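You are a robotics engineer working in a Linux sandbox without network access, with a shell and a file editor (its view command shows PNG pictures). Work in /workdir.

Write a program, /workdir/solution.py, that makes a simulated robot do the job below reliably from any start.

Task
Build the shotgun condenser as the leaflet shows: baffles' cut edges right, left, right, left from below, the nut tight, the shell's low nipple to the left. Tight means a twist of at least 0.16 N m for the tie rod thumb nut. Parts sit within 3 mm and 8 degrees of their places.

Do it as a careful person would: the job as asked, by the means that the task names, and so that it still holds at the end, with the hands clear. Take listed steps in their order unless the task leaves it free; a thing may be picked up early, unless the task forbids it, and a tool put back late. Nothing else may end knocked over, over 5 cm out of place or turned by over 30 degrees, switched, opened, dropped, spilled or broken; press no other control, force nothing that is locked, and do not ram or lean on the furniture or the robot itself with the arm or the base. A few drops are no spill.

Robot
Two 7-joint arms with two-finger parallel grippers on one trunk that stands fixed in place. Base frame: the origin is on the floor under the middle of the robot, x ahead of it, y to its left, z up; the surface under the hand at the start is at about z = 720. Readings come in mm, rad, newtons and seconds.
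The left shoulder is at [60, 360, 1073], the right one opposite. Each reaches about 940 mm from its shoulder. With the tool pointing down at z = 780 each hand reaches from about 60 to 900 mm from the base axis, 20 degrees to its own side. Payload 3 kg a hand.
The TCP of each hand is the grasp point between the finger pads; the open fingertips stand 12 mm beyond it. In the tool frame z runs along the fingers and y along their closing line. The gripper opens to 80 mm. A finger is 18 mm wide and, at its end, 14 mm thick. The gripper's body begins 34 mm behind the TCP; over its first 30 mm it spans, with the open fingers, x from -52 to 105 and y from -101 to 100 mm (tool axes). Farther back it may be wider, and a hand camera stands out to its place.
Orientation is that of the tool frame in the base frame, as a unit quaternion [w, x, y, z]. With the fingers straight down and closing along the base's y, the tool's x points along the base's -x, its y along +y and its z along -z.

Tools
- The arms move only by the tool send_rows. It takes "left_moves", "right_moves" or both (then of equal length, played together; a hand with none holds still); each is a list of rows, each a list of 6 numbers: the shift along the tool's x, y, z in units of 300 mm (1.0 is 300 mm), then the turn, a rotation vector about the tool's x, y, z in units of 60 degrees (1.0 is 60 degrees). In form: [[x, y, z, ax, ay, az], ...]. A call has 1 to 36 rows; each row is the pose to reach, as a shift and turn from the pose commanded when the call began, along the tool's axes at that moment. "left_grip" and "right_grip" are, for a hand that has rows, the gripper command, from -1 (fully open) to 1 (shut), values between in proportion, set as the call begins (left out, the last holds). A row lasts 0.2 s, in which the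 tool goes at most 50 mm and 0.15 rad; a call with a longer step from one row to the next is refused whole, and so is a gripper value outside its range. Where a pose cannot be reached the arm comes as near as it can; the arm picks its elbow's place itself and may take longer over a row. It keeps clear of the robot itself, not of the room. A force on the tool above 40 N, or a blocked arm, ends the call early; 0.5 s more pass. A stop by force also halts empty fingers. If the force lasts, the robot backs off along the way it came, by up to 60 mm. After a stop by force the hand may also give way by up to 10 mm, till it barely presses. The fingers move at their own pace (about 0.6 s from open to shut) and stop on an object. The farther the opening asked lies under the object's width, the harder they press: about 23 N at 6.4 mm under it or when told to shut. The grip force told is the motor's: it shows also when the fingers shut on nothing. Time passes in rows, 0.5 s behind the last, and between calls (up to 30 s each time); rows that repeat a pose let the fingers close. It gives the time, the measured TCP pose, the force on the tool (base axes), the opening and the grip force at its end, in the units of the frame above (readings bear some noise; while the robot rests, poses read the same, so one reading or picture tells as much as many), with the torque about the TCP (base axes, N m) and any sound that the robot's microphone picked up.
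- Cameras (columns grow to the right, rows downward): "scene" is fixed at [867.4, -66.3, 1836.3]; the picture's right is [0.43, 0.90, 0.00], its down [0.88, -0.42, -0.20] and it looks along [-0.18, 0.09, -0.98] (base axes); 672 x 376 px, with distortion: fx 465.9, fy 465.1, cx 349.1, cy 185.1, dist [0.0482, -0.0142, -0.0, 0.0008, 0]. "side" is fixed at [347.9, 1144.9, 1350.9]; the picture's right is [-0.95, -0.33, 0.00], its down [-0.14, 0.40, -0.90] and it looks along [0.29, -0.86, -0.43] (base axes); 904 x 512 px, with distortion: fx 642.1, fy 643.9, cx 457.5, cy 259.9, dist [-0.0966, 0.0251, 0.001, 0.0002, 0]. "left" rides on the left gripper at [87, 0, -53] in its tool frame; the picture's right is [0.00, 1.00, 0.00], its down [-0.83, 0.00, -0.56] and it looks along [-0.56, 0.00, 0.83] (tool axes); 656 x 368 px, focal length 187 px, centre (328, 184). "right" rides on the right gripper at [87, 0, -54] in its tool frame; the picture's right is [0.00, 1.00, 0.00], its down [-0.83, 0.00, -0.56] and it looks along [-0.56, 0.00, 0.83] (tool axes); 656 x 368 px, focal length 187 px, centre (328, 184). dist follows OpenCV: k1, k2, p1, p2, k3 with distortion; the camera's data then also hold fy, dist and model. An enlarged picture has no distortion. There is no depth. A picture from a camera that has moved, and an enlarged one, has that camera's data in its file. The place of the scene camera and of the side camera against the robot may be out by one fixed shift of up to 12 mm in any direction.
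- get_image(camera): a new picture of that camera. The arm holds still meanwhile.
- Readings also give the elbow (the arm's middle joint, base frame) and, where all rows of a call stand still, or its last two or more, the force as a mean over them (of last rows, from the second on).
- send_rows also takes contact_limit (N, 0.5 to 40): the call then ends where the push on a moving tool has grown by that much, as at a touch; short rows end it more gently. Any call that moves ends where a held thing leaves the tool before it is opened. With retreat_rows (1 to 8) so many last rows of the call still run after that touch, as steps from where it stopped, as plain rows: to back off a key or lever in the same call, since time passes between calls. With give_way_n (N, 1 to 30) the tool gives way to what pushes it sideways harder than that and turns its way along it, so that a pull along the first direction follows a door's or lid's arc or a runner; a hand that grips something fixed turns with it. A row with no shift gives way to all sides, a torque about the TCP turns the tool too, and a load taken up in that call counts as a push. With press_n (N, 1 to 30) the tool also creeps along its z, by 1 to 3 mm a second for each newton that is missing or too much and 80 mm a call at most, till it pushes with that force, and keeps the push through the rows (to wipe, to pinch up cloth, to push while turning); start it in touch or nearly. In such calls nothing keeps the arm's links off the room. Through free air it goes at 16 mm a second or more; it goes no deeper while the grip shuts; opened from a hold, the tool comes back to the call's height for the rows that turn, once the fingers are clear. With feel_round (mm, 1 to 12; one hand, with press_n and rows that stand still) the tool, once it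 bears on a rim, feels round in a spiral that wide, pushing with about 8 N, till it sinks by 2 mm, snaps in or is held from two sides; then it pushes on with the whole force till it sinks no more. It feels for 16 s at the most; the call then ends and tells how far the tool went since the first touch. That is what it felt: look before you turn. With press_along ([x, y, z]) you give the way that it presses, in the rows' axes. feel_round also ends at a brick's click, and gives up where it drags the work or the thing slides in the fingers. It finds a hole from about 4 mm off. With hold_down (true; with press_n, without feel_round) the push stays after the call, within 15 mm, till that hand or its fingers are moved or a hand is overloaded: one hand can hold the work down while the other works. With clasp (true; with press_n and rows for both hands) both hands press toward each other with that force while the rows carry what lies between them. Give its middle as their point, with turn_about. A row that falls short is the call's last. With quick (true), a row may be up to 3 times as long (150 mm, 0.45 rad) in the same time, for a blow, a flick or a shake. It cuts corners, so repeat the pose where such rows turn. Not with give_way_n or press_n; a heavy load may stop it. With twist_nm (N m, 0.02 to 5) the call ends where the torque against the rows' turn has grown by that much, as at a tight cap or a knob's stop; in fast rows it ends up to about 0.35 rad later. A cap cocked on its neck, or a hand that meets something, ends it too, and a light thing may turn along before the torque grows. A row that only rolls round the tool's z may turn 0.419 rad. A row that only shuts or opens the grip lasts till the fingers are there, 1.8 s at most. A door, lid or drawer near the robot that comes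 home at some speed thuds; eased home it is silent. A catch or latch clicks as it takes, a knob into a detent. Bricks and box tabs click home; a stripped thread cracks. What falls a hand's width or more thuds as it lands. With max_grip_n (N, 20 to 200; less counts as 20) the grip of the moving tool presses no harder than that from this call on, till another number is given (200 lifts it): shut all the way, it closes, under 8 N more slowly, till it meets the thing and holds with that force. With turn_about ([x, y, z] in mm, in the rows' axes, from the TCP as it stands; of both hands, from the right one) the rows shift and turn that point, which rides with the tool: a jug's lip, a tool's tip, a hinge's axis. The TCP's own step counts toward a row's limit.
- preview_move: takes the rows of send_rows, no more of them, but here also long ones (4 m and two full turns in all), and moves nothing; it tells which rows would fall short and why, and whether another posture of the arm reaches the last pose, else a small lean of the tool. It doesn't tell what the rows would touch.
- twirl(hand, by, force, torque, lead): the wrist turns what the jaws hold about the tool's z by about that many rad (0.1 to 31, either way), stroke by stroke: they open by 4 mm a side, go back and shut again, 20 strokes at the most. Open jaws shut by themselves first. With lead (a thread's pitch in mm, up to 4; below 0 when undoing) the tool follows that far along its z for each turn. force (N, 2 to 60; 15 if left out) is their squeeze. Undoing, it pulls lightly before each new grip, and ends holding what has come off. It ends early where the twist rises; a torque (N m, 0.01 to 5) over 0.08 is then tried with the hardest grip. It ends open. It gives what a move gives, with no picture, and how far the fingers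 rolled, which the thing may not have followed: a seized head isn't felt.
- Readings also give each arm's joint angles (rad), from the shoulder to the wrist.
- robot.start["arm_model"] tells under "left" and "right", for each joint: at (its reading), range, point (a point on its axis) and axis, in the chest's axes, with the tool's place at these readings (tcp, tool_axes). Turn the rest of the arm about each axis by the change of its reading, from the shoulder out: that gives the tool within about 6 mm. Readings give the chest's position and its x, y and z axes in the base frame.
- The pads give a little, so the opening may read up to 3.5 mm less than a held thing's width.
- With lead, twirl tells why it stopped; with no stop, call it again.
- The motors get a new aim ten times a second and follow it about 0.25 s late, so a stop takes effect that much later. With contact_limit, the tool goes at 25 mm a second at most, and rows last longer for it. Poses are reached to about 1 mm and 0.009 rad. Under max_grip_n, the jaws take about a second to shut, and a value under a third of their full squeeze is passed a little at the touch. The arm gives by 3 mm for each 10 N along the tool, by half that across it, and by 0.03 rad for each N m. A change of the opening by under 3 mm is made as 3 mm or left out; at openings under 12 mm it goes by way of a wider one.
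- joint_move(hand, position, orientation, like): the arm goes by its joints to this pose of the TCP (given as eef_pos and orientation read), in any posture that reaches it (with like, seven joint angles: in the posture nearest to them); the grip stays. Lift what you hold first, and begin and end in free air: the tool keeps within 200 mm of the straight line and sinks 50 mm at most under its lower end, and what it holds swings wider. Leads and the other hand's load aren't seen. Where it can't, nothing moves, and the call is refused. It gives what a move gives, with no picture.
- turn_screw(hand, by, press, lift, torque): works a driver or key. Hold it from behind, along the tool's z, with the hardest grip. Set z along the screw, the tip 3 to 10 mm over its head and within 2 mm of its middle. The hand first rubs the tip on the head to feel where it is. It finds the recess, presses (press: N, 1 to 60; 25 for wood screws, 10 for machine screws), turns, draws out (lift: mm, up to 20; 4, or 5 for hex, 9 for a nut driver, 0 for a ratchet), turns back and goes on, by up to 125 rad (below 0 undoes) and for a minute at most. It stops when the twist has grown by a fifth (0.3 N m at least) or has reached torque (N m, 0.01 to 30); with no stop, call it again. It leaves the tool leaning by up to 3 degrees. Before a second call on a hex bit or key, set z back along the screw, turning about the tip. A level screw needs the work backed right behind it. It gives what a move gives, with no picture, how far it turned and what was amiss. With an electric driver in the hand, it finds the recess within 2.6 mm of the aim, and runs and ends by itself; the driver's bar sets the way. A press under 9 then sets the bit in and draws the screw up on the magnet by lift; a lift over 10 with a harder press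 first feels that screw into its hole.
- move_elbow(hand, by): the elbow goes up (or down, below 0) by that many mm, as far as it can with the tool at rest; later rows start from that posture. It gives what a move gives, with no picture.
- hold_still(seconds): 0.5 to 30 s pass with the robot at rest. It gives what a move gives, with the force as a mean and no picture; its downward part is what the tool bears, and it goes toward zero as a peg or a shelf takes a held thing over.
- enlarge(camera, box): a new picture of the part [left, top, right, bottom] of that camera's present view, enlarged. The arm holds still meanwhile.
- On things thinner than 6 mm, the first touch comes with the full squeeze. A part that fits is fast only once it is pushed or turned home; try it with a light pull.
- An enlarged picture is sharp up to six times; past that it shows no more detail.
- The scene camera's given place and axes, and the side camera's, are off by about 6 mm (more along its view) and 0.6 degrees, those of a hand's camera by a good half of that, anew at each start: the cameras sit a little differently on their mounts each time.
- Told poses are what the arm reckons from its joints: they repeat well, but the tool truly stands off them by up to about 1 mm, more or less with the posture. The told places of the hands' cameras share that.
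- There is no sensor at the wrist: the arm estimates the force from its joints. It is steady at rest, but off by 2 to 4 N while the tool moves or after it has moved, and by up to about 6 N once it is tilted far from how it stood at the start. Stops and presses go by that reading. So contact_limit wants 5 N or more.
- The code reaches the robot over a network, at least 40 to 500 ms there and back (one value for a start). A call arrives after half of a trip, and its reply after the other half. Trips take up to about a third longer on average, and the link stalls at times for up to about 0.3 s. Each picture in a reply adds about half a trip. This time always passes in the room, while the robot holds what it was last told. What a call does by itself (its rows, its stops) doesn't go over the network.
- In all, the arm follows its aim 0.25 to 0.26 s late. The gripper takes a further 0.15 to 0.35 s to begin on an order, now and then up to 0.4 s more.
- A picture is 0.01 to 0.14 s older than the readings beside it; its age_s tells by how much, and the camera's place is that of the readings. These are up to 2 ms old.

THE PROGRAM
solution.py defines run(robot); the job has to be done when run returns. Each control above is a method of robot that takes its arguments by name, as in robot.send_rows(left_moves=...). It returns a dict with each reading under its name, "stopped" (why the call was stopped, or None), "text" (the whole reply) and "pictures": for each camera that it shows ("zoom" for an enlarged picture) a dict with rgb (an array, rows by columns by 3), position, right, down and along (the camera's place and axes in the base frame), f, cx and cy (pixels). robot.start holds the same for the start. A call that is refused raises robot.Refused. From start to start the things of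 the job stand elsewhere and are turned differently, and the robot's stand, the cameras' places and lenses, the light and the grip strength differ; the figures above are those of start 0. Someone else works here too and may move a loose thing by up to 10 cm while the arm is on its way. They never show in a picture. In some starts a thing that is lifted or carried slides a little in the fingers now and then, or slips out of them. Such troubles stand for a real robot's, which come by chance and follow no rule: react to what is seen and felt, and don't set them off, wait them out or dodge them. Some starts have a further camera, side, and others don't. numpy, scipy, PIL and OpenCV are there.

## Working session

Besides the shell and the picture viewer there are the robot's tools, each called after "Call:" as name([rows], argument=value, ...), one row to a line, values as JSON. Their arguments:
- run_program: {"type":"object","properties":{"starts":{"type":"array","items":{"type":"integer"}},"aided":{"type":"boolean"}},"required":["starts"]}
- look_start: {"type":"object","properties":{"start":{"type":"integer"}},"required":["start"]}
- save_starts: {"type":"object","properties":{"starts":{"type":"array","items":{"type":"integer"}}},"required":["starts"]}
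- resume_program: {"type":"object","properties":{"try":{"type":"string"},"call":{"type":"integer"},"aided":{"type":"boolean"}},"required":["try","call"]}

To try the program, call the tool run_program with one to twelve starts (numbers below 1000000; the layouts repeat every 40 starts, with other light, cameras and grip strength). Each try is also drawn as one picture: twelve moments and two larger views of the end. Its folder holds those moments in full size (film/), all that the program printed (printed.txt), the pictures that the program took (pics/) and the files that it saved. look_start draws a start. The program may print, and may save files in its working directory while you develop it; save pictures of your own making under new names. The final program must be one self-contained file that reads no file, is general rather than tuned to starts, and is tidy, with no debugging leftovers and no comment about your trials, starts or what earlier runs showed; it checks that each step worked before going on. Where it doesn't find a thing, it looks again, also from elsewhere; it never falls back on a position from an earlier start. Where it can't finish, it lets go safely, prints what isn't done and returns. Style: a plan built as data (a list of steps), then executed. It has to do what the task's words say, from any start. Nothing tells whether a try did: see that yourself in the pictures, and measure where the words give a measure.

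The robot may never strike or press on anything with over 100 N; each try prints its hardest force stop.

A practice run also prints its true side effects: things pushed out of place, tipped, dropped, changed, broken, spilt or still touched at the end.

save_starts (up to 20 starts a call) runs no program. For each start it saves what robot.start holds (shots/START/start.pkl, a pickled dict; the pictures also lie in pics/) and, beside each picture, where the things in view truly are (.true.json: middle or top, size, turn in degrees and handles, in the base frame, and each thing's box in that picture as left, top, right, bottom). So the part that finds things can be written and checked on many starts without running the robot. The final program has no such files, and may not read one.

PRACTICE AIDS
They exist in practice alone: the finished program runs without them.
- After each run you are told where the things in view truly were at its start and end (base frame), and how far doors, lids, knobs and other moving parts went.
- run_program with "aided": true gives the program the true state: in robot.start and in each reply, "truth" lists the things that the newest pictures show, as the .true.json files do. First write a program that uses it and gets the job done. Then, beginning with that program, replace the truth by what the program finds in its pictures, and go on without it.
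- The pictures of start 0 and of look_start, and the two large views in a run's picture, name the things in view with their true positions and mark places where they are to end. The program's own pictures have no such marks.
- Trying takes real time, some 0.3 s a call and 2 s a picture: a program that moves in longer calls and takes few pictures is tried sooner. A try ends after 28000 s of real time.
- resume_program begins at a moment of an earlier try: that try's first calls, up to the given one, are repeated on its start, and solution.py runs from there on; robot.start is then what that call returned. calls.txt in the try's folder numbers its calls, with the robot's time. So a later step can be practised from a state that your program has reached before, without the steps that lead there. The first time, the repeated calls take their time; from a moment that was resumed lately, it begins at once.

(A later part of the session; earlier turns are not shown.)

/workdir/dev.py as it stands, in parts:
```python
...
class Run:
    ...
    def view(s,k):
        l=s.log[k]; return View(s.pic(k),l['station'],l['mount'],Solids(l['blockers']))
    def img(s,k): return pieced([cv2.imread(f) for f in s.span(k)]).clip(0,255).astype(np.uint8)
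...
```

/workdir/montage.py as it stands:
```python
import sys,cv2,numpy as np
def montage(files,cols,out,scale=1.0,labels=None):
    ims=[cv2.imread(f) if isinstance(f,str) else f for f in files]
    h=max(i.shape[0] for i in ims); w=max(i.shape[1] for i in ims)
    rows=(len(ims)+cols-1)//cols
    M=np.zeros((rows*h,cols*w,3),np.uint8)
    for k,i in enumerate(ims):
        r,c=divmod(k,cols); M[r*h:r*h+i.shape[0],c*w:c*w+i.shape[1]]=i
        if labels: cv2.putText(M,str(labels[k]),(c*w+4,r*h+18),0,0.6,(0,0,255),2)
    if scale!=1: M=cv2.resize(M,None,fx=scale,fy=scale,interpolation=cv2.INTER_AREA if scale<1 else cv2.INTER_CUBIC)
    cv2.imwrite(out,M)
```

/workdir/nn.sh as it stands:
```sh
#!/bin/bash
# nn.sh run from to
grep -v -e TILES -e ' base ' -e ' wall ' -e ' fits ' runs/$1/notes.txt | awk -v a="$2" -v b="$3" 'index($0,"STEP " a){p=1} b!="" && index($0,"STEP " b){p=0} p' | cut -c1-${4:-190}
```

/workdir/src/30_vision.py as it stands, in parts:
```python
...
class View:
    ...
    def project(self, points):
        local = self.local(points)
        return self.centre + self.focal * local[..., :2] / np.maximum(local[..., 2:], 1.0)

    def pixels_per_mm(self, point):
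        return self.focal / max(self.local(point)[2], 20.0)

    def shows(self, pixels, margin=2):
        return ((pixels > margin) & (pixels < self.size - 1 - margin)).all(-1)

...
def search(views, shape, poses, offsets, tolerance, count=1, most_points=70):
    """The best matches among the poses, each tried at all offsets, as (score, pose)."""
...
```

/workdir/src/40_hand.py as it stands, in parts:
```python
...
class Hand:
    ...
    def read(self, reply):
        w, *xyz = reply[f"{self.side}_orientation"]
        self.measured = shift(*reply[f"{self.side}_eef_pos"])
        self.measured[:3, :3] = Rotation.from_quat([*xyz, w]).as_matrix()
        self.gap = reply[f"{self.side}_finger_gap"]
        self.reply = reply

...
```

```bash
cd /workdir && python3 - <<'EOF'
from dev import *
r=Run('runs/019_start7')
ims=[];lab=[]
for k in list(range(126,154))+list(range(193,232)):
    v=r.view(k); p=v.project(np.array([[48,295,19.]]))[0]
    if v.shows(p,40) and len(ims)<9:
        im=r.img(k); x,y=p.astype(int); s=v.pixels_per_mm(np.array([48,295,19.]))
        h=int(55*s); c=im[max(y-h,0):y+h,max(x-h,0):x+h]; ims.append(cv2.resize(c,None,fx=400/(2*h),fy=400/(2*h))); lab.append(str(k))
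montage(ims,3,'v/a.png',1.0,lab)
EOF
```

```text
(no output)
```

View /workdir/v/a.png

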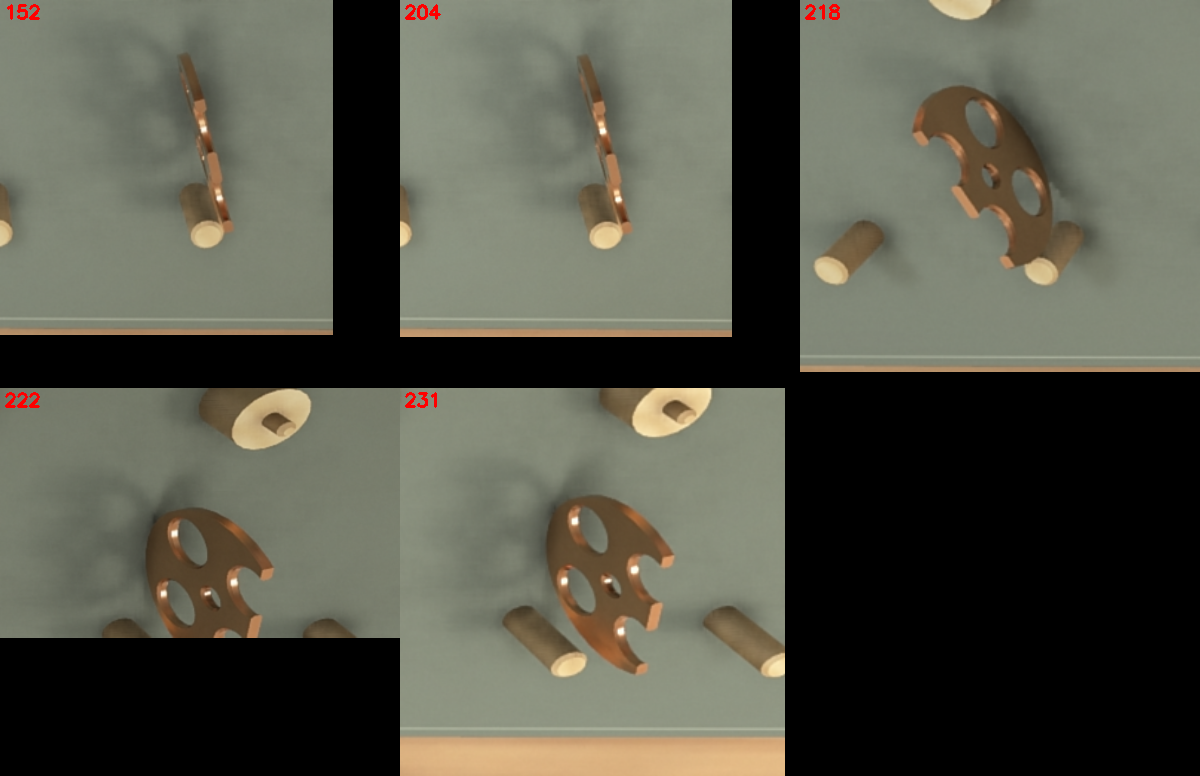

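```bash
cd /workdir && python3 - <<'EOF'
import glob,re,collections
cnt=collections.Counter(); nruns=0
for d in sorted(glob.glob('runs/0*')):
    try: L=open(d+'/notes.txt').read().splitlines()
    except: continue
    if d<'runs/008': continue
    nruns+=1; step=None
    for i,l in enumerate(L):
        m=re.search(r' STEP (.*)',l)
        if m: step=m[1]
        if 'MISHAP' in l and 'left the tool' in l:
            k=re.sub(r'[ ,]*\d.*','',step); cnt[k]+=1
            if k in('baffle','tube sheet'):
                at=[x for x in L[i:i+3] if ' AT ' in x]
                c=[x.split('->')[1]+x.split('confirm')[1][:18] for x in L[i:i+60] if re.search('confirm '+k+r' (0\.[7-9]|0\.6[2-9])',x)][:3]
                print(d[5:],step,at[0].split('AT')[1] if at else '',c)
print(nruns,cnt)
EOF
./nn.sh 019_start2 "tube 4" "hands" 190 | grep -v -e ' miss ' -e TOLD -e 'leads' -e 'confirm baffle' -e 'confirm spacer' | head -75
```

```text
012_start1 baffle 4, cut edge left  [' [-4.8 392.0 8.8 6.5 -30.3 -172.9] baffle 0.97 [-3.4', ' [-5.2 392.1 8.5 6.5 -30.3 -172.8] baffle 0.8 [-4.8 ']
013_start4 baffle 4, cut edge left  [' [-114.1 -76.3 -0.1 0.0 0.0 -47.8] baffle 0.97 [-114', ' [-112.8 -76.2 -0.9 0.0 0.0 -47.7] baffle 0.77 [-114']
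014_start14 baffle 2, cut edge left  [2.00 225.00 45.00] low 44 [' [13.3 277.9 6.5 11.0 10.9 -0.8] baffle 0.94 [15.0', ' [13.8 278.1 6.7 11.0 10.8 -0.8] baffle 0.93 [13.3', ' [1.7 374.6 11.4 -0.0 -0.0 180.0] baffle 0.85 [1.3 ']
014_start56 baffle 1, cut edge right  [-1.00 110.00 97.00] low 96 [' [-1.3 374.2 11.3 0.0 0.0 -179.9] baffle 0.84 [-0.9', ' [-0.8 133.7 14.1 -0.0 -0.0 174.6] baffle 0.81 [-0.3', ' [-0.4 134.8 13.4 -0.0 -0.0 174.5] baffle 0.93 [-0.8']
015_start0 baffle 4, cut edge left  [-1.00 158.00 48.00] low 46 [' [-9.7 195.9 6.0 0.0 -0.0 4.6] baffle 0.89 [0.0 ', ' [-10.2 196.6 7.0 13.2 -8.2 6.0] baffle 0.76 [-9.7', ' [-9.9 196.3 6.6 13.2 -8.2 6.0] baffle 0.79 [-10.']
015_start4 baffle 4, cut edge left  [2.00 231.00 42.00] low 40 [' [1.8 277.5 9.1 20.9 0.7 6.0] baffle 0.89 [0.0 ', ' [0.3 276.9 8.8 20.9 0.6 5.8] baffle 0.8 [1.8 2']
016_start10 baffle 3, cut edge right  [0.00 230.00 44.00] low 43 [' [0.9 273.8 5.7 -0.7 -48.7 172.2] baffle 0.77 [2.8 ', ' [0.4 273.5 6.6 -0.7 -48.7 172.2] baffle 0.75 [0.9 ', ' [0.3 273.2 6.6 -0.7 -48.7 172.2] baffle 0.73 [0.4 ']
016_start25 baffle 3, cut edge right  [-0.00 355.00 44.00] low 43 [' [2.7 391.8 9.5 2.8 31.5 170.5] baffle 0.87 [0.0 ', ' [2.9 390.6 8.9 2.8 31.5 170.6] baffle 0.91 [2.7 ', ' [-0.1 292.6 12.0 0.0 0.0 0.2] baffle 0.74 [-0.8']
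019_start7 baffle 2, cut edge left  [50.00 243.00 55.00] low 53 [' [-2.0 375.3 12.0 -0.0 0.0 -179.8] baffle 0.98 [-2.3', ' [-2.7 376.7 12.0 0.0 0.0 -179.6] baffle 0.97 [-2.0']
81 Counter({'tube': 13, 'spacer': 11, 'baffle': 9, 'shell, low nipple left': 6, 'cone': 5, 'thumb nut on the rod': 3, 'thumb nut tight': 2, 'thumb nut': 1})
 679.5 c330 p212 STEP tube 4
 693.6 c332 p213 confirm tube 0.36 [-60.3 67.9 6.2 -31.0 86.1 31.0] -> [-64.5 70.7 6.2 -37.9 84.1 37.9]
 699.7 c334 p214 confirm tube 0.68 [-60.3 67.9 6.2 -31.0 86.1 31.0] -> [-60.6 68.0 6.2 -31.0 86.1 31.0]
 699.7 c334 p214 MISHAP no hold on the tube is to be had
 706.4 c337 p215 confirm tube -0.01 [80.0 180.0 0.0 0.0 0.0 0.0] -> [82.3 180.5 0.0 0.0 0.0 0.0]
 706.4 c338 p216 confirm tube 0.07 [80.0 240.0 0.0 0.0 0.0 0.0] -> [78.4 236.7 6.0 0.0 0.0 0.0]
 706.4 c341 p219 confirm tube 0.61 [-16.1 -5.4 48.0 0.0 -0.0 -0.0] -> [-15.8 -4.5 48.0 0.0 -0.0 0.0]
 706.4 c342 p220 confirm tube 0.6 [4.7 15.3 48.0 0.0 -0.0 0.0] -> [4.3 15.8 48.0 0.0 -0.0 -0.0]
 706.4 c343 p221 confirm tube 0.57 [4.5 -5.2 48.0 0.0 -0.0 0.0] -> [4.8 -5.0 48.0 -0.0 0.0 -0.0]
 706.4 c344 p222 confirm tube 0.4 [-94.6 171.9 0.0 0.0 -0.0 -0.0] -> [-94.5 172.2 0.0 0.0 -0.0 0.0]
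 706.4 c345 p223 confirm tube 0.39 [-34.8 157.3 0.0 -0.0 0.0 -0.0] -> [-34.5 157.6 0.0 0.0 -0.0 0.0]
 706.4 c346 p224 confirm tube 0.3 [-104.4 211.8 0.0 0.0 0.0 0.0] -> [-104.1 212.1 0.0 0.0 0.0 -0.0]
 706.4 c347 p225 confirm tube 0.21 [-35.5 193.7 0.0 -0.0 -0.0 -0.0] -> [-35.4 193.7 0.0 -0.0 -0.0 -0.0]
 706.4 c348 p226 confirm tube 0.28 [-19.3 193.6 0.0 0.0 0.0 0.0] -> [-19.1 193.7 0.0 0.0 0.0 -0.0]
 706.4 c349 p227 confirm tube 0.42 [-71.5 76.0 6.2 -23.9 87.7 23.9] -> [-64.1 70.5 6.2 -37.0 84.4 37.0]
 706.4 c350 p228 confirm tube 0.4 [-70.5 72.3 6.2 -32.7 85.6 32.7] -> [-21.9 98.6 -1.1 -1.6 -4.0 0.0]
 737.3 c355 p232 REVIEW moved []
 749.1 c357 p233 confirm tube 0.08 [80.0 180.0 0.0 0.0 0.0 0.0] -> [74.5 182.1 0.0 -0.0 -0.0 0.0]
 749.1 c358 p234 confirm tube 0.08 [80.0 240.0 0.0 0.0 0.0 0.0] -> [77.5 243.3 6.0 0.0 0.0 -0.0]
 749.1 c361 p237 confirm tube 0.37 [-61.5 77.9 6.2 -26.9 87.1 26.9] -> [-62.0 78.7 6.2 -25.9 87.3 25.9]
 749.1 c362 p238 confirm tube 0.31 [-62.9 79.6 6.2 -26.6 87.1 26.6] -> [-63.1 80.4 6.2 -24.1 87.6 24.1]
 765.3 c364 p239 confirm tube 0.05 [80.0 180.0 0.0 0.0 0.0 0.0] -> [76.6 182.5 0.0 0.0 0.0 -0.0]
 765.3 c365 p240 confirm tube 0.06 [80.0 240.0 0.0 0.0 0.0 0.0] -> [75.0 241.3 6.0 0.0 -0.0 -0.0]
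 765.3 c366 p241 confirm tube 0.0 [80.0 300.0 0.0 0.0 0.0 0.0] -> [80.2 302.7 0.0 -0.0 0.0 0.0]
 765.3 c367 p242 confirm tube 0.06 [80.0 360.0 0.0 0.0 0.0 0.0] -> [71.5 357.6 6.0 0.0 0.0 0.0]
 765.3 c372 p247 confirm tube 0.5 [-18.7 1.7 48.0 0.0 -0.0 0.0] -> [-17.6 1.3 48.0 0.0 -0.0 -0.0]
 765.3 c373 p248 confirm tube 0.47 [-112.3 241.8 0.0 0.0 0.0 0.0] -> [-112.1 241.9 0.0 0.0 0.0 0.0]
 765.3 c374 p249 confirm tube 0.49 [-102.5 201.9 0.0 0.0 -0.0 0.0] -> [-102.4 202.0 0.0 -0.0 -0.0 -0.0]
 765.3 c375 p250 confirm tube 0.47 [1.8 22.2 48.0 0.0 -0.0 0.0] -> [3.1 22.1 48.0 0.0 -0.0 -0.0]
 765.3 c376 p251 confirm tube 0.47 [1.8 22.2 48.0 0.0 -0.0 0.0] -> [3.0 22.2 48.0 0.0 -0.0 -0.0]
 765.3 c377 p252 confirm tube 0.45 [-26.9 224.0 0.0 0.0 0.0 0.0] -> [-24.5 226.4 -1.8 1.5 -0.9 -0.0]
 765.3 c378 p253 confirm tube 0.34 [-65.8 66.6 6.2 -27.5 86.9 27.5] -> [-63.6 65.5 6.2 -29.8 86.4 29.8]
 765.3 c379 p254 confirm tube 0.35 [133.0 -135.8 6.2 -69.0 69.4 69.0] -> [133.8 -133.3 6.2 -69.4 69.2 69.4]
 765.3 c380 p255 confirm tube 0.35 [133.2 -122.3 6.2 -69.1 69.4 69.1] -> [133.9 -134.7 6.2 -69.5 69.2 69.5]
 765.3 c381 p256 confirm tube 0.35 [133.1 -131.3 6.2 -69.1 69.4 69.1] -> [133.6 -146.5 6.2 -69.3 69.3 69.3]
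 765.3 c382 p257 confirm tube 0.23 [58.4 419.6 -5.8 -67.8 70.2 67.8] -> [68.7 419.9 -5.8 -69.1 69.4 69.1]
 813.8 c384 p258 confirm tube 0.09 [80.0 180.0 0.0 0.0 0.0 0.0] -> [80.5 181.6 0.0 0.0 0.0 0.0]
 813.8 c385 p259 confirm tube 0.07 [80.0 240.0 0.0 0.0 0.0 0.0] -> [80.7 242.3 0.0 0.0 0.0 -0.0]
 813.8 c388 p262 confirm tube 0.74 [0.0 -21.0 48.0 -0.0 -0.0 -0.0] -> [-6.2 -24.5 47.0 -3.2 4.1 0.0]
 813.8 c389 p263 confirm tube 0.7 [0.0 -21.0 48.0 -0.0 -0.0 -0.0] -> [-6.2 -24.4 47.3 -3.0 3.9 0.0]
 813.8 c390 p264 confirm tube 0.57 [-60.0 82.3 6.2 -30.9 86.1 30.9] -> [-59.7 82.0 6.2 -31.9 85.8 31.9]
 813.8 c391 p265 confirm tube 0.56 [-59.8 81.7 6.2 -31.8 85.9 31.8] -> [-59.7 82.0 6.2 -32.0 85.8 32.0]
 813.8 c392 p266 confirm tube 0.86 [-71.2 58.7 18.2 -28.6 86.7 28.6] -> [-63.5 72.3 20.1 -28.0 88.0 34.9]
 813.8 c393 p267 confirm tube 0.34 [-68.1 59.5 22.2 -28.6 86.7 28.6] -> [-68.2 59.5 22.2 -28.3 86.7 28.3]
 813.8 c394 p268 confirm tube 0.46 [-68.1 59.5 22.2 -28.6 86.7 28.6] -> [-63.1 73.3 18.2 -24.8 87.5 24.8]
 813.8 c395 p269 confirm tube 0.22 [130.7 124.5 6.2 -65.9 71.4 65.9] -> [141.3 136.0 -5.8 -65.4 71.7 65.4]
 813.8 c396 p270 confirm tube 0.34 [140.9 135.7 -5.8 -65.2 71.8 65.2] -> [133.0 122.1 6.2 -69.2 69.3 69.2]
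 813.8 c397 p271 confirm tube 0.64 [-60.1 81.4 6.2 -26.7 87.1 26.7] -> [-67.9 68.3 20.8 -22.8 86.7 38.6]
 849.3 c399 p272 confirm tube 0.62 [-63.5 72.3 20.1 -28.0 88.0 34.9] -> [-64.7 71.0 20.1 -28.3 87.9 35.2]
 855.6 c401 p273 confirm tube 0.7 [-63.5 72.3 20.1 -28.0 88.0 34.9] -> [-64.5 70.2 21.3 -28.4 84.8 36.9]
 855.6 c401 p273 choose 95.01 left [-64.5 70.2 21.3 -28.4 84.8 36.9] pick [42.00 -42.00 0.00] hold [-6.70 0.60 103.70] 45 open 24.7 drop [-60.00 45.00 -0.00] [-11.00 11.00 42.00] seat 0
 871.1 c403 p274 confirm tube 0.53 [-64.5 70.2 21.3 -28.4 84.8 36.9] -> [-66.0 70.5 21.3 -27.3 85.0 35.8]
 871.1 c403 p274 MISHAP the tube is no longer where it was
 880.2 c406 p275 confirm tube 0.09 [80.0 180.0 0.0 0.0 0.0 0.0] -> [70.8 178.7 0.0 -0.0 -0.0 0.0]
 880.2 c407 p276 confirm tube 0.01 [80.0 240.0 0.0 0.0 0.0 0.0] -> [81.7 240.7 0.0 0.0 0.0 0.0]
 880.2 c410 p279 confirm tube 0.84 [4.2 15.4 48.0 -0.0 -0.0 0.0] -> [6.8 14.5 39.1 1.2 1.2 -0.0]
 880.2 c411 p280 confirm tube 0.6 [-16.6 -5.3 48.0 0.0 -0.0 0.0] -> [4.7 -4.0 44.5 1.4 0.5 0.0]
 880.2 c412 p281 confirm tube 0.56 [3.8 -3.7 48.0 0.0 -0.0 0.0] -> [4.3 -4.2 48.0 0.0 -0.0 -0.0]
 880.2 c413 p282 confirm tube 0.3 [-106.1 212.8 0.0 -0.0 0.0 0.0] -> [-105.8 213.1 0.0 0.0 0.0 -0.0]
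 880.2 c414 p283 confirm tube 0.37 [-96.4 173.0 0.0 0.0 0.0 0.0] -> [-96.2 173.2 0.0 0.0 0.0 0.0]
 880.2 c415 p284 confirm tube 0.4 [-36.5 158.3 0.0 -0.0 -0.0 0.0] -> [-36.2 158.5 0.0 0.0 0.0 0.0]
 880.2 c416 p285 confirm tube 0.26 [-20.5 194.3 0.0 -0.0 -0.0 0.0] -> [-20.9 194.7 0.0 -0.0 -0.0 -0.0]
 880.2 c417 p286 confirm tube 0.27 [-37.5 195.0 0.0 0.0 0.0 -0.0] -> [-37.1 194.7 0.0 0.0 -0.0 -0.0]
 880.2 c418 p287 confirm tube 0.42 [-69.0 76.6 6.2 -22.8 87.9 22.8] -> [-59.8 65.6 6.2 -35.5 84.8 35.5]
 880.2 c419 p288 confirm tube 0.33 [-69.7 71.7 6.2 -33.3 85.5 33.3] -> [-71.6 72.8 6.2 -31.6 85.9 31.6]
 880.2 c420 p289 confirm tube 0.51 [-80.4 69.9 6.2 -25.0 87.4 25.0] -> [-62.0 67.7 6.2 -33.2 85.5 33.2]
 911.9 c425 p293 REVIEW moved []
 922.6 c427 p294 confirm tube 0.04 [80.0 180.0 0.0 0.0 0.0 0.0] -> [81.0 179.7 0.0 -0.0 -0.0 -0.0]
 922.6 c428 p295 confirm tube -0.0 [80.0 240.0 0.0 0.0 0.0 0.0] -> [78.9 238.1 0.0 -0.0 0.0 0.0]
 922.6 c431 p298 confirm tube 0.39 [-70.9 74.8 6.2 -24.8 87.5 24.8] -> [-70.9 74.9 6.2 -24.6 87.5 24.6]
 922.6 c432 p299 confirm tube 0.37 [-62.3 79.7 6.2 -25.1 87.4 25.1] -> [-63.0 78.3 6.2 -25.1 87.4 25.1]
 922.6 c433 p300 confirm tube 0.33 [-67.3 77.5 6.2 -19.7 88.4 19.7] -> [-68.0 77.8 6.2 -19.6 88.4 19.6]
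 922.6 c434 p301 confirm tube 0.46 [-60.7 93.1 12.2 0.0 90.0 -0.0] -> [-49.7 56.3 12.2 -43.6 82.1 43.6]
 944.0 c436 p302 confirm tube 0.1 [80.0 180.0 0.0 0.0 0.0 0.0] -> [75.9 182.8 0.0 -0.0 -0.0 -0.0]
 944.0 c437 p303 confirm tube 0.08 [80.0 240.0 0.0 0.0 0.0 0.0] -> [69.8 241.0 0.0 -0.0 0.0 -0.0]
```

```bash
cd /workdir && ls && wc -l src/* && cat build.py
```

```text
bak
build.py
cam5.npy
cases.pkl
dev.py
dims.py
e1.py
e2.py
e3.py
e4.py
ed.py
ev0.pkl
ev1.pkl
g1.py
g2.py
g3.py
g4.py
geo.py
lint.py
montage.py
nn.sh
o1.txt
o2.txt
out0.pkl
out1.pkl
ov.py
p1.py
p2.py
pics
runs
shots
show.py
solution.py
src
start0
t1.py
t10.py
t11.py
t12.py
t13.py
t14.py
t15.py
t16.py
t17.py
t18.py
t19.py
t2.py
t20.py
t21.py
t22.py
t23.py
t24.py
t25.py
t26.py
t27.py
t28.py
t29.py
t3.py
t30.py
t31.py
t32.py
t33.py
t34.py
t35.py
t36.py
t37.py
t38.py
t39.py
t4.py
t40.py
t41.py
t42.py
t43.py
t44.py
t45.py
t46.py
t5.py
t6.py
t7.py
t8.py
t9.py
tr.py
v
x5.npy
   251 src/10_geometry.py
   246 src/20_kit.py
   196 src/30_vision.py
   172 src/35_finding.py
   180 src/40_hand.py
   288 src/50_holds.py
   266 src/60_bench.py
   310 src/70_work.py
   171 src/80_plan.py
    59 src/base0.py
    77 src/dev_log.py
    28 src/exp_survey.py
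  2244 total
import sys,glob,re,pickle
parts=sorted(glob.glob('src/[0-9]*.py'))
text='\n'.join(open(p).read().rstrip('\n')+'\n\n' for p in parts).rstrip('\n')+'\n'
if sys.argv[1:]==['final']:
    text=''.join(l for l in text.splitlines(True) if not l.rstrip().endswith('#dev'))
else:
    keys={}
    for a in sys.argv[1:]:
        if a.startswith('seed='): keys['seed']=int(a[5:])
        elif '=' in a:
            n,v=a.split('='); keys[n]=[]
            for s in v.split(','):
                st=pickle.load(open(f'shots/{s}/start.pkl','rb')); keys[n].append([round(float(x)) for x in list(st['left_eef_pos'])+list(st['right_eef_pos'])])
    text+=f'\nKEYS = {keys!r}\n'
    for n in ['dev_log']+[a for a in sys.argv[1:] if '=' not in a]: text+='\n'+open(f'src/{n}.py').read()
open('solution.py','w').write(text); compile(text,'solution.py','exec'); print(len(text.splitlines()),'lines')
```

```bash
cd /workdir && cat src/00* 2>/dev/null; cat src/10_geometry.py src/20_kit.py
```

```text
"""Builds the shotgun condenser.

The hand cameras are calibrated on the condenser's base. Every part is then found by matching
its edges, taken, measured in the fingers against the base, put on and checked in a picture.
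Lengths are in mm, angles in degrees unless a name says otherwise, poses are 4 x 4 matrices.
"""
import functools
import itertools
from dataclasses import dataclass, replace

import cv2
import numpy as np
from scipy.ndimage import maximum_filter1d
from scipy.spatial.transform import Rotation

# ---------------------------------------------------------------- poses

X, Y, Z = np.eye(3)
DOWN = np.diag([-1.0, 1.0, -1.0, 1.0])


def shift(x=0.0, y=0.0, z=0.0):
    pose = np.eye(4)
    pose[:3, 3] = x, y, z
    return pose


def turn(axis, degrees):
    pose = np.eye(4)
    pose[:3, :3] = Rotation.from_rotvec(np.multiply(axis, degrees), degrees=True).as_matrix()
    return pose


def inverse(pose):
    return np.linalg.inv(pose)


def apply(pose, points):
    return np.asarray(points, float) @ pose[:3, :3].T + pose[:3, 3]


def unit(vectors):
    return vectors / (np.linalg.norm(vectors, axis=-1, keepdims=True) + 1e-12)


def rotation_of(pose):
    """The pose's turn as a rotation vector."""
    return Rotation.from_matrix(pose[:3, :3]).as_rotvec(degrees=True)


def twist(vector):
    """The pose of a shift and a rotation vector."""
    return shift(*vector[:3]) @ turn(vector[3:], 1.0)


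def about(point, motion):
    """The motion, carried out about a point."""
    return shift(*point) @ motion @ shift(*-np.asarray(point))


def raised(pose, height):
    return shift(z=height) @ pose


def apart(a, b):
    """The distance and the angle between two poses."""
    change = inverse(a) @ b
    return np.linalg.norm(change[:3, 3]), np.degrees(np.arccos(np.clip((change[:3, :3].trace() - 1) / 2, -1, 1)))


def angle_between(a, b):
    return np.degrees(np.arccos(np.clip(unit(a) @ unit(b), -1, 1)))


def bearing(vector):
    return np.degrees(np.arctan2(vector[1], vector[0]))


def wrap(degrees, middle=0.0, period=360.0):
    return (degrees - middle + period / 2) % period - period / 2 + middle


def tool_turn(yaw, pitch=0.0, roll=0.0):
    """Fingers down; a positive pitch points them away from the hand's camera."""
    return turn(Z, yaw) @ turn(X, roll) @ turn(Y, -pitch) @ DOWN


def tool_angles(pose):
    """The yaw, pitch and roll of tool_turn."""
    return np.degrees([np.arctan2(-pose[0, 1], pose[1, 1]), np.arctan2(-pose[2, 0], -pose[2, 2]),
                       np.arcsin(np.clip(pose[2, 1], -1, 1))])


# ---------------------------------------------------------------- shapes

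class Solids:
    """Boxes and cylinders, each given as (pose of its middle, half sizes, is round)."""

    def __init__(self, members):
        self.members = list(members)
        self.poses = np.array([m[0] for m in self.members]).reshape(-1, 4, 4)
        self.halves = np.array([m[1] for m in self.members], float).reshape(-1, 1, 3)
        self.round = np.array([m[2] for m in self.members], bool).reshape(-1, 1)

    def __add__(self, other):
        return Solids(self.members + other.members)

    def at(self, pose):
        return Solids((pose @ p, half, is_round) for p, half, is_round in self.members)

    def near(self, point, distance):
        return Solids(itertools.compress(self.members, self.distances(np.array([point]))[:, 0] < distance))

    def local(self, points):
        return (points[None] - self.poses[:, None, :3, 3]) @ self.poses[:, :3, :3]

    def distances(self, points):
        local = self.local(points)
        over = np.abs(local) - self.halves
        radial = np.hypot(local[..., 0], local[..., 1]) - self.halves[..., 0]
        over[..., 0] = np.where(self.round, radial, over[..., 0])
        over[..., 1] = np.where(self.round, -1e3, over[..., 1])
        outside = np.linalg.norm(np.maximum(over, 0), axis=-1)
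        return outside + np.minimum(over.max(-1), 0)

    def distance(self, points):
        """The least distance of the points from the solids, below zero inside one."""
        return self.distances(points).min(initial=1e3)

    def hide(self, points, eye):
        """Which of the points a solid hides from the eye."""
        start = self.local(points)
        way = self.local(eye[None]) - start + 1e-9
        half = self.halves - 0.25
        ends = np.stack([(-half - start) / way, (half - start) / way])
        enter, leave = ends.min(0).max(-1), ends.max(0).min(-1)
        a = (way[..., :2] ** 2).sum(-1)
        b = (way[..., :2] * start[..., :2]).sum(-1)
        root = np.sqrt(np.maximum(b * b - a * ((start[..., :2] ** 2).sum(-1) - half[..., 0] ** 2), 0))
        enter = np.where(self.round, np.maximum(enter, (-b - root) / a), enter)
        leave = np.where(self.round, np.minimum(leave, (-b + root) / a), leave)
        return (np.maximum(enter, 0) < np.minimum(leave, 1)).any(0)


class Shape:
    """A rigid thing: its sharp edges, its round walls, its solids and points on its surface."""

    def __init__(self):
        self.edges = np.zeros((0, 2, 3))
        self.walls = []
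        self.solids = Solids([])
        self.cloud = np.zeros((0, 3))

    def joined(self, other, pose=np.eye(4)):
        both = Shape()
        both.edges = self.edges
        both.add_edge(apply(pose, other.edges[:, 0]), other.edges[:, 1] @ pose[:3, :3].T)
        both.walls = self.walls + [(apply(pose, a), apply(pose, b), ra, rb) for a, b, ra, rb in other.walls]
        both.solids = self.solids + other.solids.at(pose)
        both.cloud = np.concatenate([self.cloud, apply(pose, other.cloud)])
        return both

    def near(self, point, distance):
        """The solids and surface points about a place."""
        piece = Shape()
        piece.solids = self.solids.near(point, distance)
        piece.cloud = self.cloud[np.linalg.norm(self.cloud - point, axis=1) < distance]
        return piece

    def clearance(self, other, pose):
        """The gap to another shape that stands at the pose."""
        return min(self.solids.distance(apply(pose, other.cloud)),
                   other.solids.distance(apply(inverse(pose), self.cloud)))

    @staticmethod
    def circle(radius, z, count):
        angles = (np.arange(count) + 0.5) * 2 * np.pi / count
        out = np.stack([np.cos(angles), np.sin(angles), np.zeros(count)], 1)
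        return radius * out + z * Z, np.cross(Z, out)

    def add_edge(self, points, tangents):
        self.edges = np.concatenate([self.edges, np.stack([points, tangents], 1)])
        return self

    def ring(self, radius, z, on=np.eye(4)):
        points, tangents = self.circle(radius, z, int(20 + 2 * radius))
        return self.add_edge(apply(on, points), tangents @ on[:3, :3].T)

    def line(self, a, b):
        way = np.subtract(b, a, dtype=float)
        count = int(4 + np.linalg.norm(way) / 6)
        points = np.add(a, np.linspace(0.1, 0.9, count)[:, None] * way)
        return self.add_edge(points, np.tile(unit(way), (count, 1)))

    def keep_edges(self, test):
        self.edges = self.edges[test(self.edges[:, 0])]
        return self

    def barrel(self, z0, z1, r0, r1=None, on=np.eye(4), outlined=True, bevel=0.0):
        """A cylinder, or a cone's frustum, along z; bevelled ends hide nothing."""
        r1 = r0 if r1 is None else r1
        if outlined:
            self.walls.append((apply(on, z0 * Z), apply(on, z1 * Z), r0, r1))
        count = 1 if r0 == r1 else 5
        heights, radii = np.linspace(z0 + bevel, z1 - bevel, count + 1), np.linspace(r0, r1, count + 1)
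        for k in range(count):
            radius, half = radii[k:k + 2].min(), (heights[k + 1] - heights[k]) / 2
            self.solids += Solids([(on @ shift(z=heights[k] + half), (radius, radius, half), True)])
        for t in np.linspace(0, 1, int(2 + (z1 - z0) / 12)):
            radius = r0 + t * (r1 - r0)
            points = self.circle(radius, z0 + t * (z1 - z0), int(6 + 1.2 * radius))[0]
            self.cloud = np.concatenate([self.cloud, apply(on, points)])
        return self

    def box(self, xs, ys, zs, on=np.eye(4), spacing=20.0):
        low, high = np.sort([xs, ys, zs], axis=1).T.astype(float)
        self.solids += Solids([(on @ shift(*(low + high) / 2), (high - low) / 2, False)])
        if spacing:
            steps = [np.linspace(a, b, int(2 + (b - a) / spacing)) for a, b in zip(low, high)]
            grid = np.stack(np.meshgrid(*steps), -1).reshape(-1, 3)
            on_edge = ((grid == low) | (grid == high)).sum(1) >= 2
            self.cloud = np.concatenate([self.cloud, apply(on, grid[on_edge])])
        return self

    def outline(self, pose, eye, blockers=None):
        """Points and tangents of the edges that show from the eye, well clear of the blockers' own."""
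        eye_local = apply(inverse(pose), eye)
        pieces = [self.edges]
        for a, b, ra, rb in self.walls:
            length = np.linalg.norm(b - a)
            axis = (b - a) / length
            height = (eye_local - a) @ axis
            out = eye_local - a - height * axis
            cosine = (ra + (rb - ra) * height / length) / (np.linalg.norm(out) + 1e-9)
            if abs(cosine) > 0.9:
                continue
            t = np.linspace(0.08, 0.92, int(5 + length / 4))[:, None]
            for side in (-1, 1):
                rim = cosine * unit(out) + side * np.sqrt(1 - cosine ** 2) * np.cross(axis, unit(out))
                way = b + rb * rim - a - ra * rim
                pieces.append(np.stack([a + ra * rim + t * way, np.tile(unit(way), (len(t), 1))], 1))
        edges = np.concatenate(pieces)
        edges = edges[~self.solids.hide(edges[:, 0], eye_local)]
        points, tangents = apply(pose, edges[:, 0]), edges[:, 1] @ pose[:3, :3].T
        if blockers is not None:
            aside = 0.8 * unit(np.cross(Z, eye - points))
            shown = ~(blockers.hide(points + aside, eye) | blockers.hide(points - aside, eye))
            points, tangents = points[shown], tangents[shown]
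        return points, tangents


# ---------------------------------------------------------------- the kit
# A part's origin is the middle of its underside as built. The station's origin is where the
# tie rod's axis meets the mat's top.

HOLES = [(11, 11), (11, -11), (-11, -11), (-11, 11)]
TABLE_Z, PLATE_Z, FLANGE_Z, SEAT_Z, PLUG_Z, ROD_TIP_Z = -12.0, 16.0, 22.0, 36.0, 48.0, 151.5
FLANGE_RADIUS, PLUG_RADIUS = 42.0, 25.0
TUBE_LENGTH, SHELL_LENGTH, SPACER_HEIGHT, BAFFLE_THICKNESS, SHEET_THICKNESS = 103.0, 103.1, 15.0, 2.5, 6.0
TUBE_TOP_Z, CUT_Y = SEAT_Z + TUBE_LENGTH, 13.5
MAT_X, MAT_Y, PLATE_X, PLATE_Y = (-171, 131), (-422, 422), (-60, 60), (-90, 90)
TUBE_PEGS = [(80, y) for y in (180, 240, 300, 360)]
BAFFLE_PINS = [(0, y) for y in (135, 215, 295, 375)]
SPACER_PEGS = [(-80, y) for y in (165, 215, 265, 315, 365)]
SHEET_PIN, NUT_PEG, SHELL_DISC = (-60, -190), (-60, -290), (65, -220)
PIN_SEAT_Z = 12.0
EASEL_FOOT_X, EASEL_Y, EASEL_LEAN = (165, 280), (70, 700), 30.0


def base_shape():
    shape = Shape().box(PLATE_X, PLATE_Y, (0, PLATE_Z))
    corners = [(-59.3, -89.3), (59.3, -89.3), (59.3, 89.3), (-59.3, 89.3)]
    for a, b in zip(corners, corners[1:] + corners[:1]):
        shape.line((*a, PLATE_Z), (*b, PLATE_Z))
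    for z0, z1, radius in ((PLATE_Z, FLANGE_Z, FLANGE_RADIUS), (FLANGE_Z, SEAT_Z, 28.5), (SEAT_Z, PLUG_Z, PLUG_RADIUS)):
        shape.barrel(z0, z1, radius).ring(radius, z0).ring(radius, z1)
    for hole in HOLES:
        shape.ring(7.45, PLUG_Z, shift(*hole))
    return shape.barrel(0, FLANGE_Z, FLANGE_RADIUS - 0.5, outlined=False).barrel(PLUG_Z, ROD_TIP_Z, 2.42)


def tube_shape():
    shape = Shape().barrel(0, TUBE_LENGTH, 6.35, bevel=1.5)
    return shape.ring(5.85, 0).ring(5.85, TUBE_LENGTH).ring(5.35, TUBE_LENGTH)


def tube_tops_shape():
    shape = Shape()
    for hole in HOLES:
        shape.ring(5.85, 0, shift(*hole)).ring(5.35, 0, shift(*hole))
    return shape


def spacer_shape():
    shape = Shape().barrel(0, SPACER_HEIGHT, 7.2)
    for z in (0, SPACER_HEIGHT):
        shape.ring(7.2, z).ring(3.85, z)
    return shape


def baffle_shape():
    top = BAFFLE_THICKNESS
    shape = Shape().barrel(0, top, 24.85, outlined=False).ring(24.85, 0).ring(24.85, top).ring(3.55, top)
    for hole in HOLES:
        shape.ring(7.27, top, shift(*hole))
    shape.keep_edges(lambda points: points[:, 1] < CUT_Y - 0.5)
    shape.cloud = shape.cloud[shape.cloud[:, 1] < CUT_Y]
    return shape.line((-4.2, CUT_Y, top), (4.2, CUT_Y, top))


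def sheet_shape():
    top = SHEET_THICKNESS
    shape = Shape().barrel(0, top, 24.85, outlined=False).ring(24.85, 0).ring(24.85, top).ring(3.9, top)
    for hole in HOLES:
        shape.ring(7.65, top, shift(*hole))
    return shape


def nut_shape():
    shape = Shape().barrel(0, 5, 7.5, outlined=False).barrel(5, 14.2, 11.7).barrel(13, 15, 10.7, outlined=False)
    for radius, z in ((2.9, 0), (3.7, 0), (7.5, 0), (7.5, 5), (11.7, 5.1), (10.72, 15), (2.9, 15)):
        shape.ring(radius, z)
    return shape


def shell_shape(nipples=True):
    """The low nipple points along +y."""
    shape = Shape().barrel(0, SHELL_LENGTH, 27, bevel=0.3).ring(26.85, 0).ring(26.85, SHELL_LENGTH)
    for z, side in ((29.8, 1), (SHELL_LENGTH - 29.8, -1)) if nipples else ():
        on = shift(z=z) @ turn(X, -90 * side)
        shape.barrel(28, 45.3, 6.35, on=on).barrel(45.3, 52.3, 7.25, 5.65, on=on)
        shape.ring(7.25, 45.3, on).ring(5.65, 52.3, on)
    return shape


def cone_shape():
    shape = Shape().barrel(0, 17.9, 28.5).barrel(17.9, 48, 25.8, 11.3).barrel(48, 68.1, 11.3)
    return shape.ring(28.5, 0).ring(28.5, 17.9).ring(11.3, 48).ring(11.3, 68.1).ring(10.07, 68.1)


def fixtures_shape():
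    """The table and its neighbour, and the mat with its pegs."""
    shape = Shape().box((-800, 800), (-1200, 1200), (TABLE_Z - 60, TABLE_Z), spacing=None)
    shape.box((-800, 800), (590, 1200), (TABLE_Z - 60, 15), spacing=None)
    shape.box(MAT_X, MAT_Y, (TABLE_Z - 60, 0), spacing=None)
    posts = ([(p, 5.2, 25) for p in TUBE_PEGS] + [(p, 2.6, 8) for p in SPACER_PEGS]
             + [(p, 9, PIN_SEAT_Z) for p in BAFFLE_PINS + [SHEET_PIN]]
             + [(p, 2.6, 19) for p in BAFFLE_PINS + [SHEET_PIN]] + [(NUT_PEG, 2.2, 5), (SHELL_DISC, 23, 6)])
    for place, radius, height in posts:
        shape.barrel(0, height, radius, on=shift(*place))
    return shape


def easel_shape(parts):
    """The room that the leaflet's easel may take, as near as the parts in front of it allow."""
    points = np.concatenate([part.cloud for part in parts] + [np.zeros((0, 3))])
    x, _, z = points[points[:, 1] > EASEL_Y[0]].T
    foot = np.clip((x - (z - TABLE_Z) * np.tan(np.radians(EASEL_LEAN))).max(initial=0), *EASEL_FOOT_X)
    return Shape().box((0, 30), EASEL_Y, (0, 300), on=shift(foot, 0, TABLE_Z) @ turn(Y, EASEL_LEAN), spacing=None)


@functools.lru_cache(maxsize=None)
def finger_shape(opening):
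    """The fingers in the tool's frame."""
    shape = Shape()
    for side in (-1, 1):
        inner = side * opening / 2
        shape.box((-9, 9), (inner, inner + side * 14), (-7, 12), spacing=6)
        shape.box((-10, 10), (inner + side * 6, inner + side * 21), (-16, -7), spacing=10)
        shape.box((-11, 11), (inner + side * 3, inner + side * 27), (-34, -16), spacing=10)
    return shape


def palm_shape():
    """The gripper's body, its camera and the wrist in the tool's frame, with some room to spare."""
    return (Shape().box((-25, 25), (-105, 105), (-105, -31)).box((-59, 35), (-27, 27), (-105, -48))
            .box((22, 117), (-23, 23), (-120, -52)).box((-65, 65), (-65, 65), (-270, -105), spacing=60))


def snag_shape(opening):
    """Where something must be that has stopped the fingertips."""
    shape = Shape()
    for side in (-1, 1):
        shape.box((-9, 9), (side * opening / 2, side * (opening / 2 + 14)), (12, 16))
    return shape


BASE, TUBE_TOPS, PALM = base_shape(), tube_tops_shape(), palm_shape()
GROUND = BASE.joined(fixtures_shape())


def resting(shape, pose):
    """The pose, raised or lowered till the shape's lowest point is on the mat's level."""
    return raised(pose, -apply(pose, shape.cloud)[:, 2].min())


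@dataclass(eq=False)
class Kind:
    """A kind of part: how it looks, how it can lie and how it can be held."""
    name: str
    shape: Shape
    height: float
    width: float                    # between the fingers
    grips: tuple                    # where on its axis the pads can take it; the first is for building it in
    attitudes: dict                 # for each tilt in which it can rest, the yaws that look different
    tolerance: float                # the step in which it is searched for
    sure: float = 0.62              # the evidence that shows it to be there
    lean: float = 18.0              # how far from level it may be let go, and still settle
    homes: tuple = ()               # its poses on the kit's pegs
    period: int = 0                 # the turn about its axis that leaves it the same; 0 for any
    flip: np.ndarray = None         # the axis of a half turn with which it may as well be built in
    spins: tuple = tuple(range(0, 360, 15))     # the tool's yaws at which it can be held
    plain: Shape = None             # its shape without the features on its side
    brass: bool = False             # else it is copper

    @property
    def middle(self):
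        return self.height / 2 * Z

    @property
    def body(self):
        return self.plain or self.shape

    @property
    def is_flat(self):
        return self.height < self.width / 4

    @property
    def is_long(self):
        return self.height > 50

    def rests(self, tilts):
        """Its poses on the mat's level, with its middle over the origin."""
        return [resting(self.shape, turn(Z, yaw) @ turn(Y, tilt) @ shift(*-self.middle))
                for tilt in tilts for yaw in self.attitudes[tilt]]


TUBE = Kind("tube", tube_shape(), TUBE_LENGTH, 12.7, (97, 70, 51.5), {0: [0], 90: range(0, 180, 6)}, 2.0, lean=0,
            flip=X, homes=tuple(shift(*peg) for peg in TUBE_PEGS))
SPACER = Kind("spacer", spacer_shape(), SPACER_HEIGHT, 14.4, (10,), {0: [0], 90: range(0, 180, 15)}, 1.2,
              sure=0.66, flip=X, brass=True)
BAFFLE = Kind("baffle", baffle_shape(), BAFFLE_THICKNESS, 49.7, (1,), {0: range(0, 360, 15)}, 1.5, period=360, flip=Y,
              homes=tuple(shift(*pin, PIN_SEAT_Z) @ turn(Z, 180 * k) for k, pin in enumerate(BAFFLE_PINS)),
              spins=(75, 90, 105, 255, 270, 285))
SHEET = Kind("tube sheet", sheet_shape(), SHEET_THICKNESS, 49.7, (4,), {0: range(0, 90, 15)}, 1.5, period=90, flip=X,
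             homes=(shift(*SHEET_PIN, PIN_SEAT_Z),), brass=True)
NUT = Kind("thumb nut", nut_shape(), 15.0, 23.0, (10,), {0: [0], 180: [0], 90: range(0, 360, 20)}, 1.2, brass=True)
SHELL = Kind("shell", shell_shape(), SHELL_LENGTH, 54.4, (95, 51.5, 9), {0: [0], 90: range(-90, 90, 6)}, 2.0,
             sure=0.5, lean=9, period=360, plain=shell_shape(nipples=False))
CONE = Kind("cone", cone_shape(), 68.0, 22.6, (60,), {0: [0], 16: range(0, 360, 45), 109: range(0, 360, 15)}, 2.0)


@dataclass(eq=False)
class Part:
    kind: Kind
    pose: np.ndarray

    @property
    def middle(self):
        return apply(self.pose, self.kind.middle)

    @property
    def cloud(self):
        return apply(self.pose, self.kind.shape.cloud)

    @property
    def tilt(self):
        return angle_between(self.pose[:3, 2], Z)

    @property
    def lies(self):
        return 45 < self.tilt < 135

    @property
    def ground_gap(self):
        return GROUND.solids.distance(np.vstack([self.cloud, self.pose[:3, 3]]))

    @property
    def is_propped(self):
        """Whether it is a flat part that may have something under it."""
        return self.kind.is_flat and (self.tilt > 4 or self.ground_gap > 2)

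    def bears(self, other):
        """Whether the other part lies on this one."""
        relative = [inverse(raised(self.pose, height)) @ other.pose for height in (3, 6, 9)]
        return (other.middle[2] > self.middle[2] + 2
                and any(self.kind.shape.clearance(other.kind.shape, pose) < -1 for pose in relative))

    def poses(self):
        """Its pose, and the same turned over where that makes no difference."""
        if self.kind.flip is None:
            return [self.pose]
        return [self.pose, self.pose @ about(self.kind.middle, turn(self.kind.flip, 180))]


def with_parts(shape, parts):
    return functools.reduce(lambda whole, part: whole.joined(part.kind.shape, part.pose), parts, shape)
```

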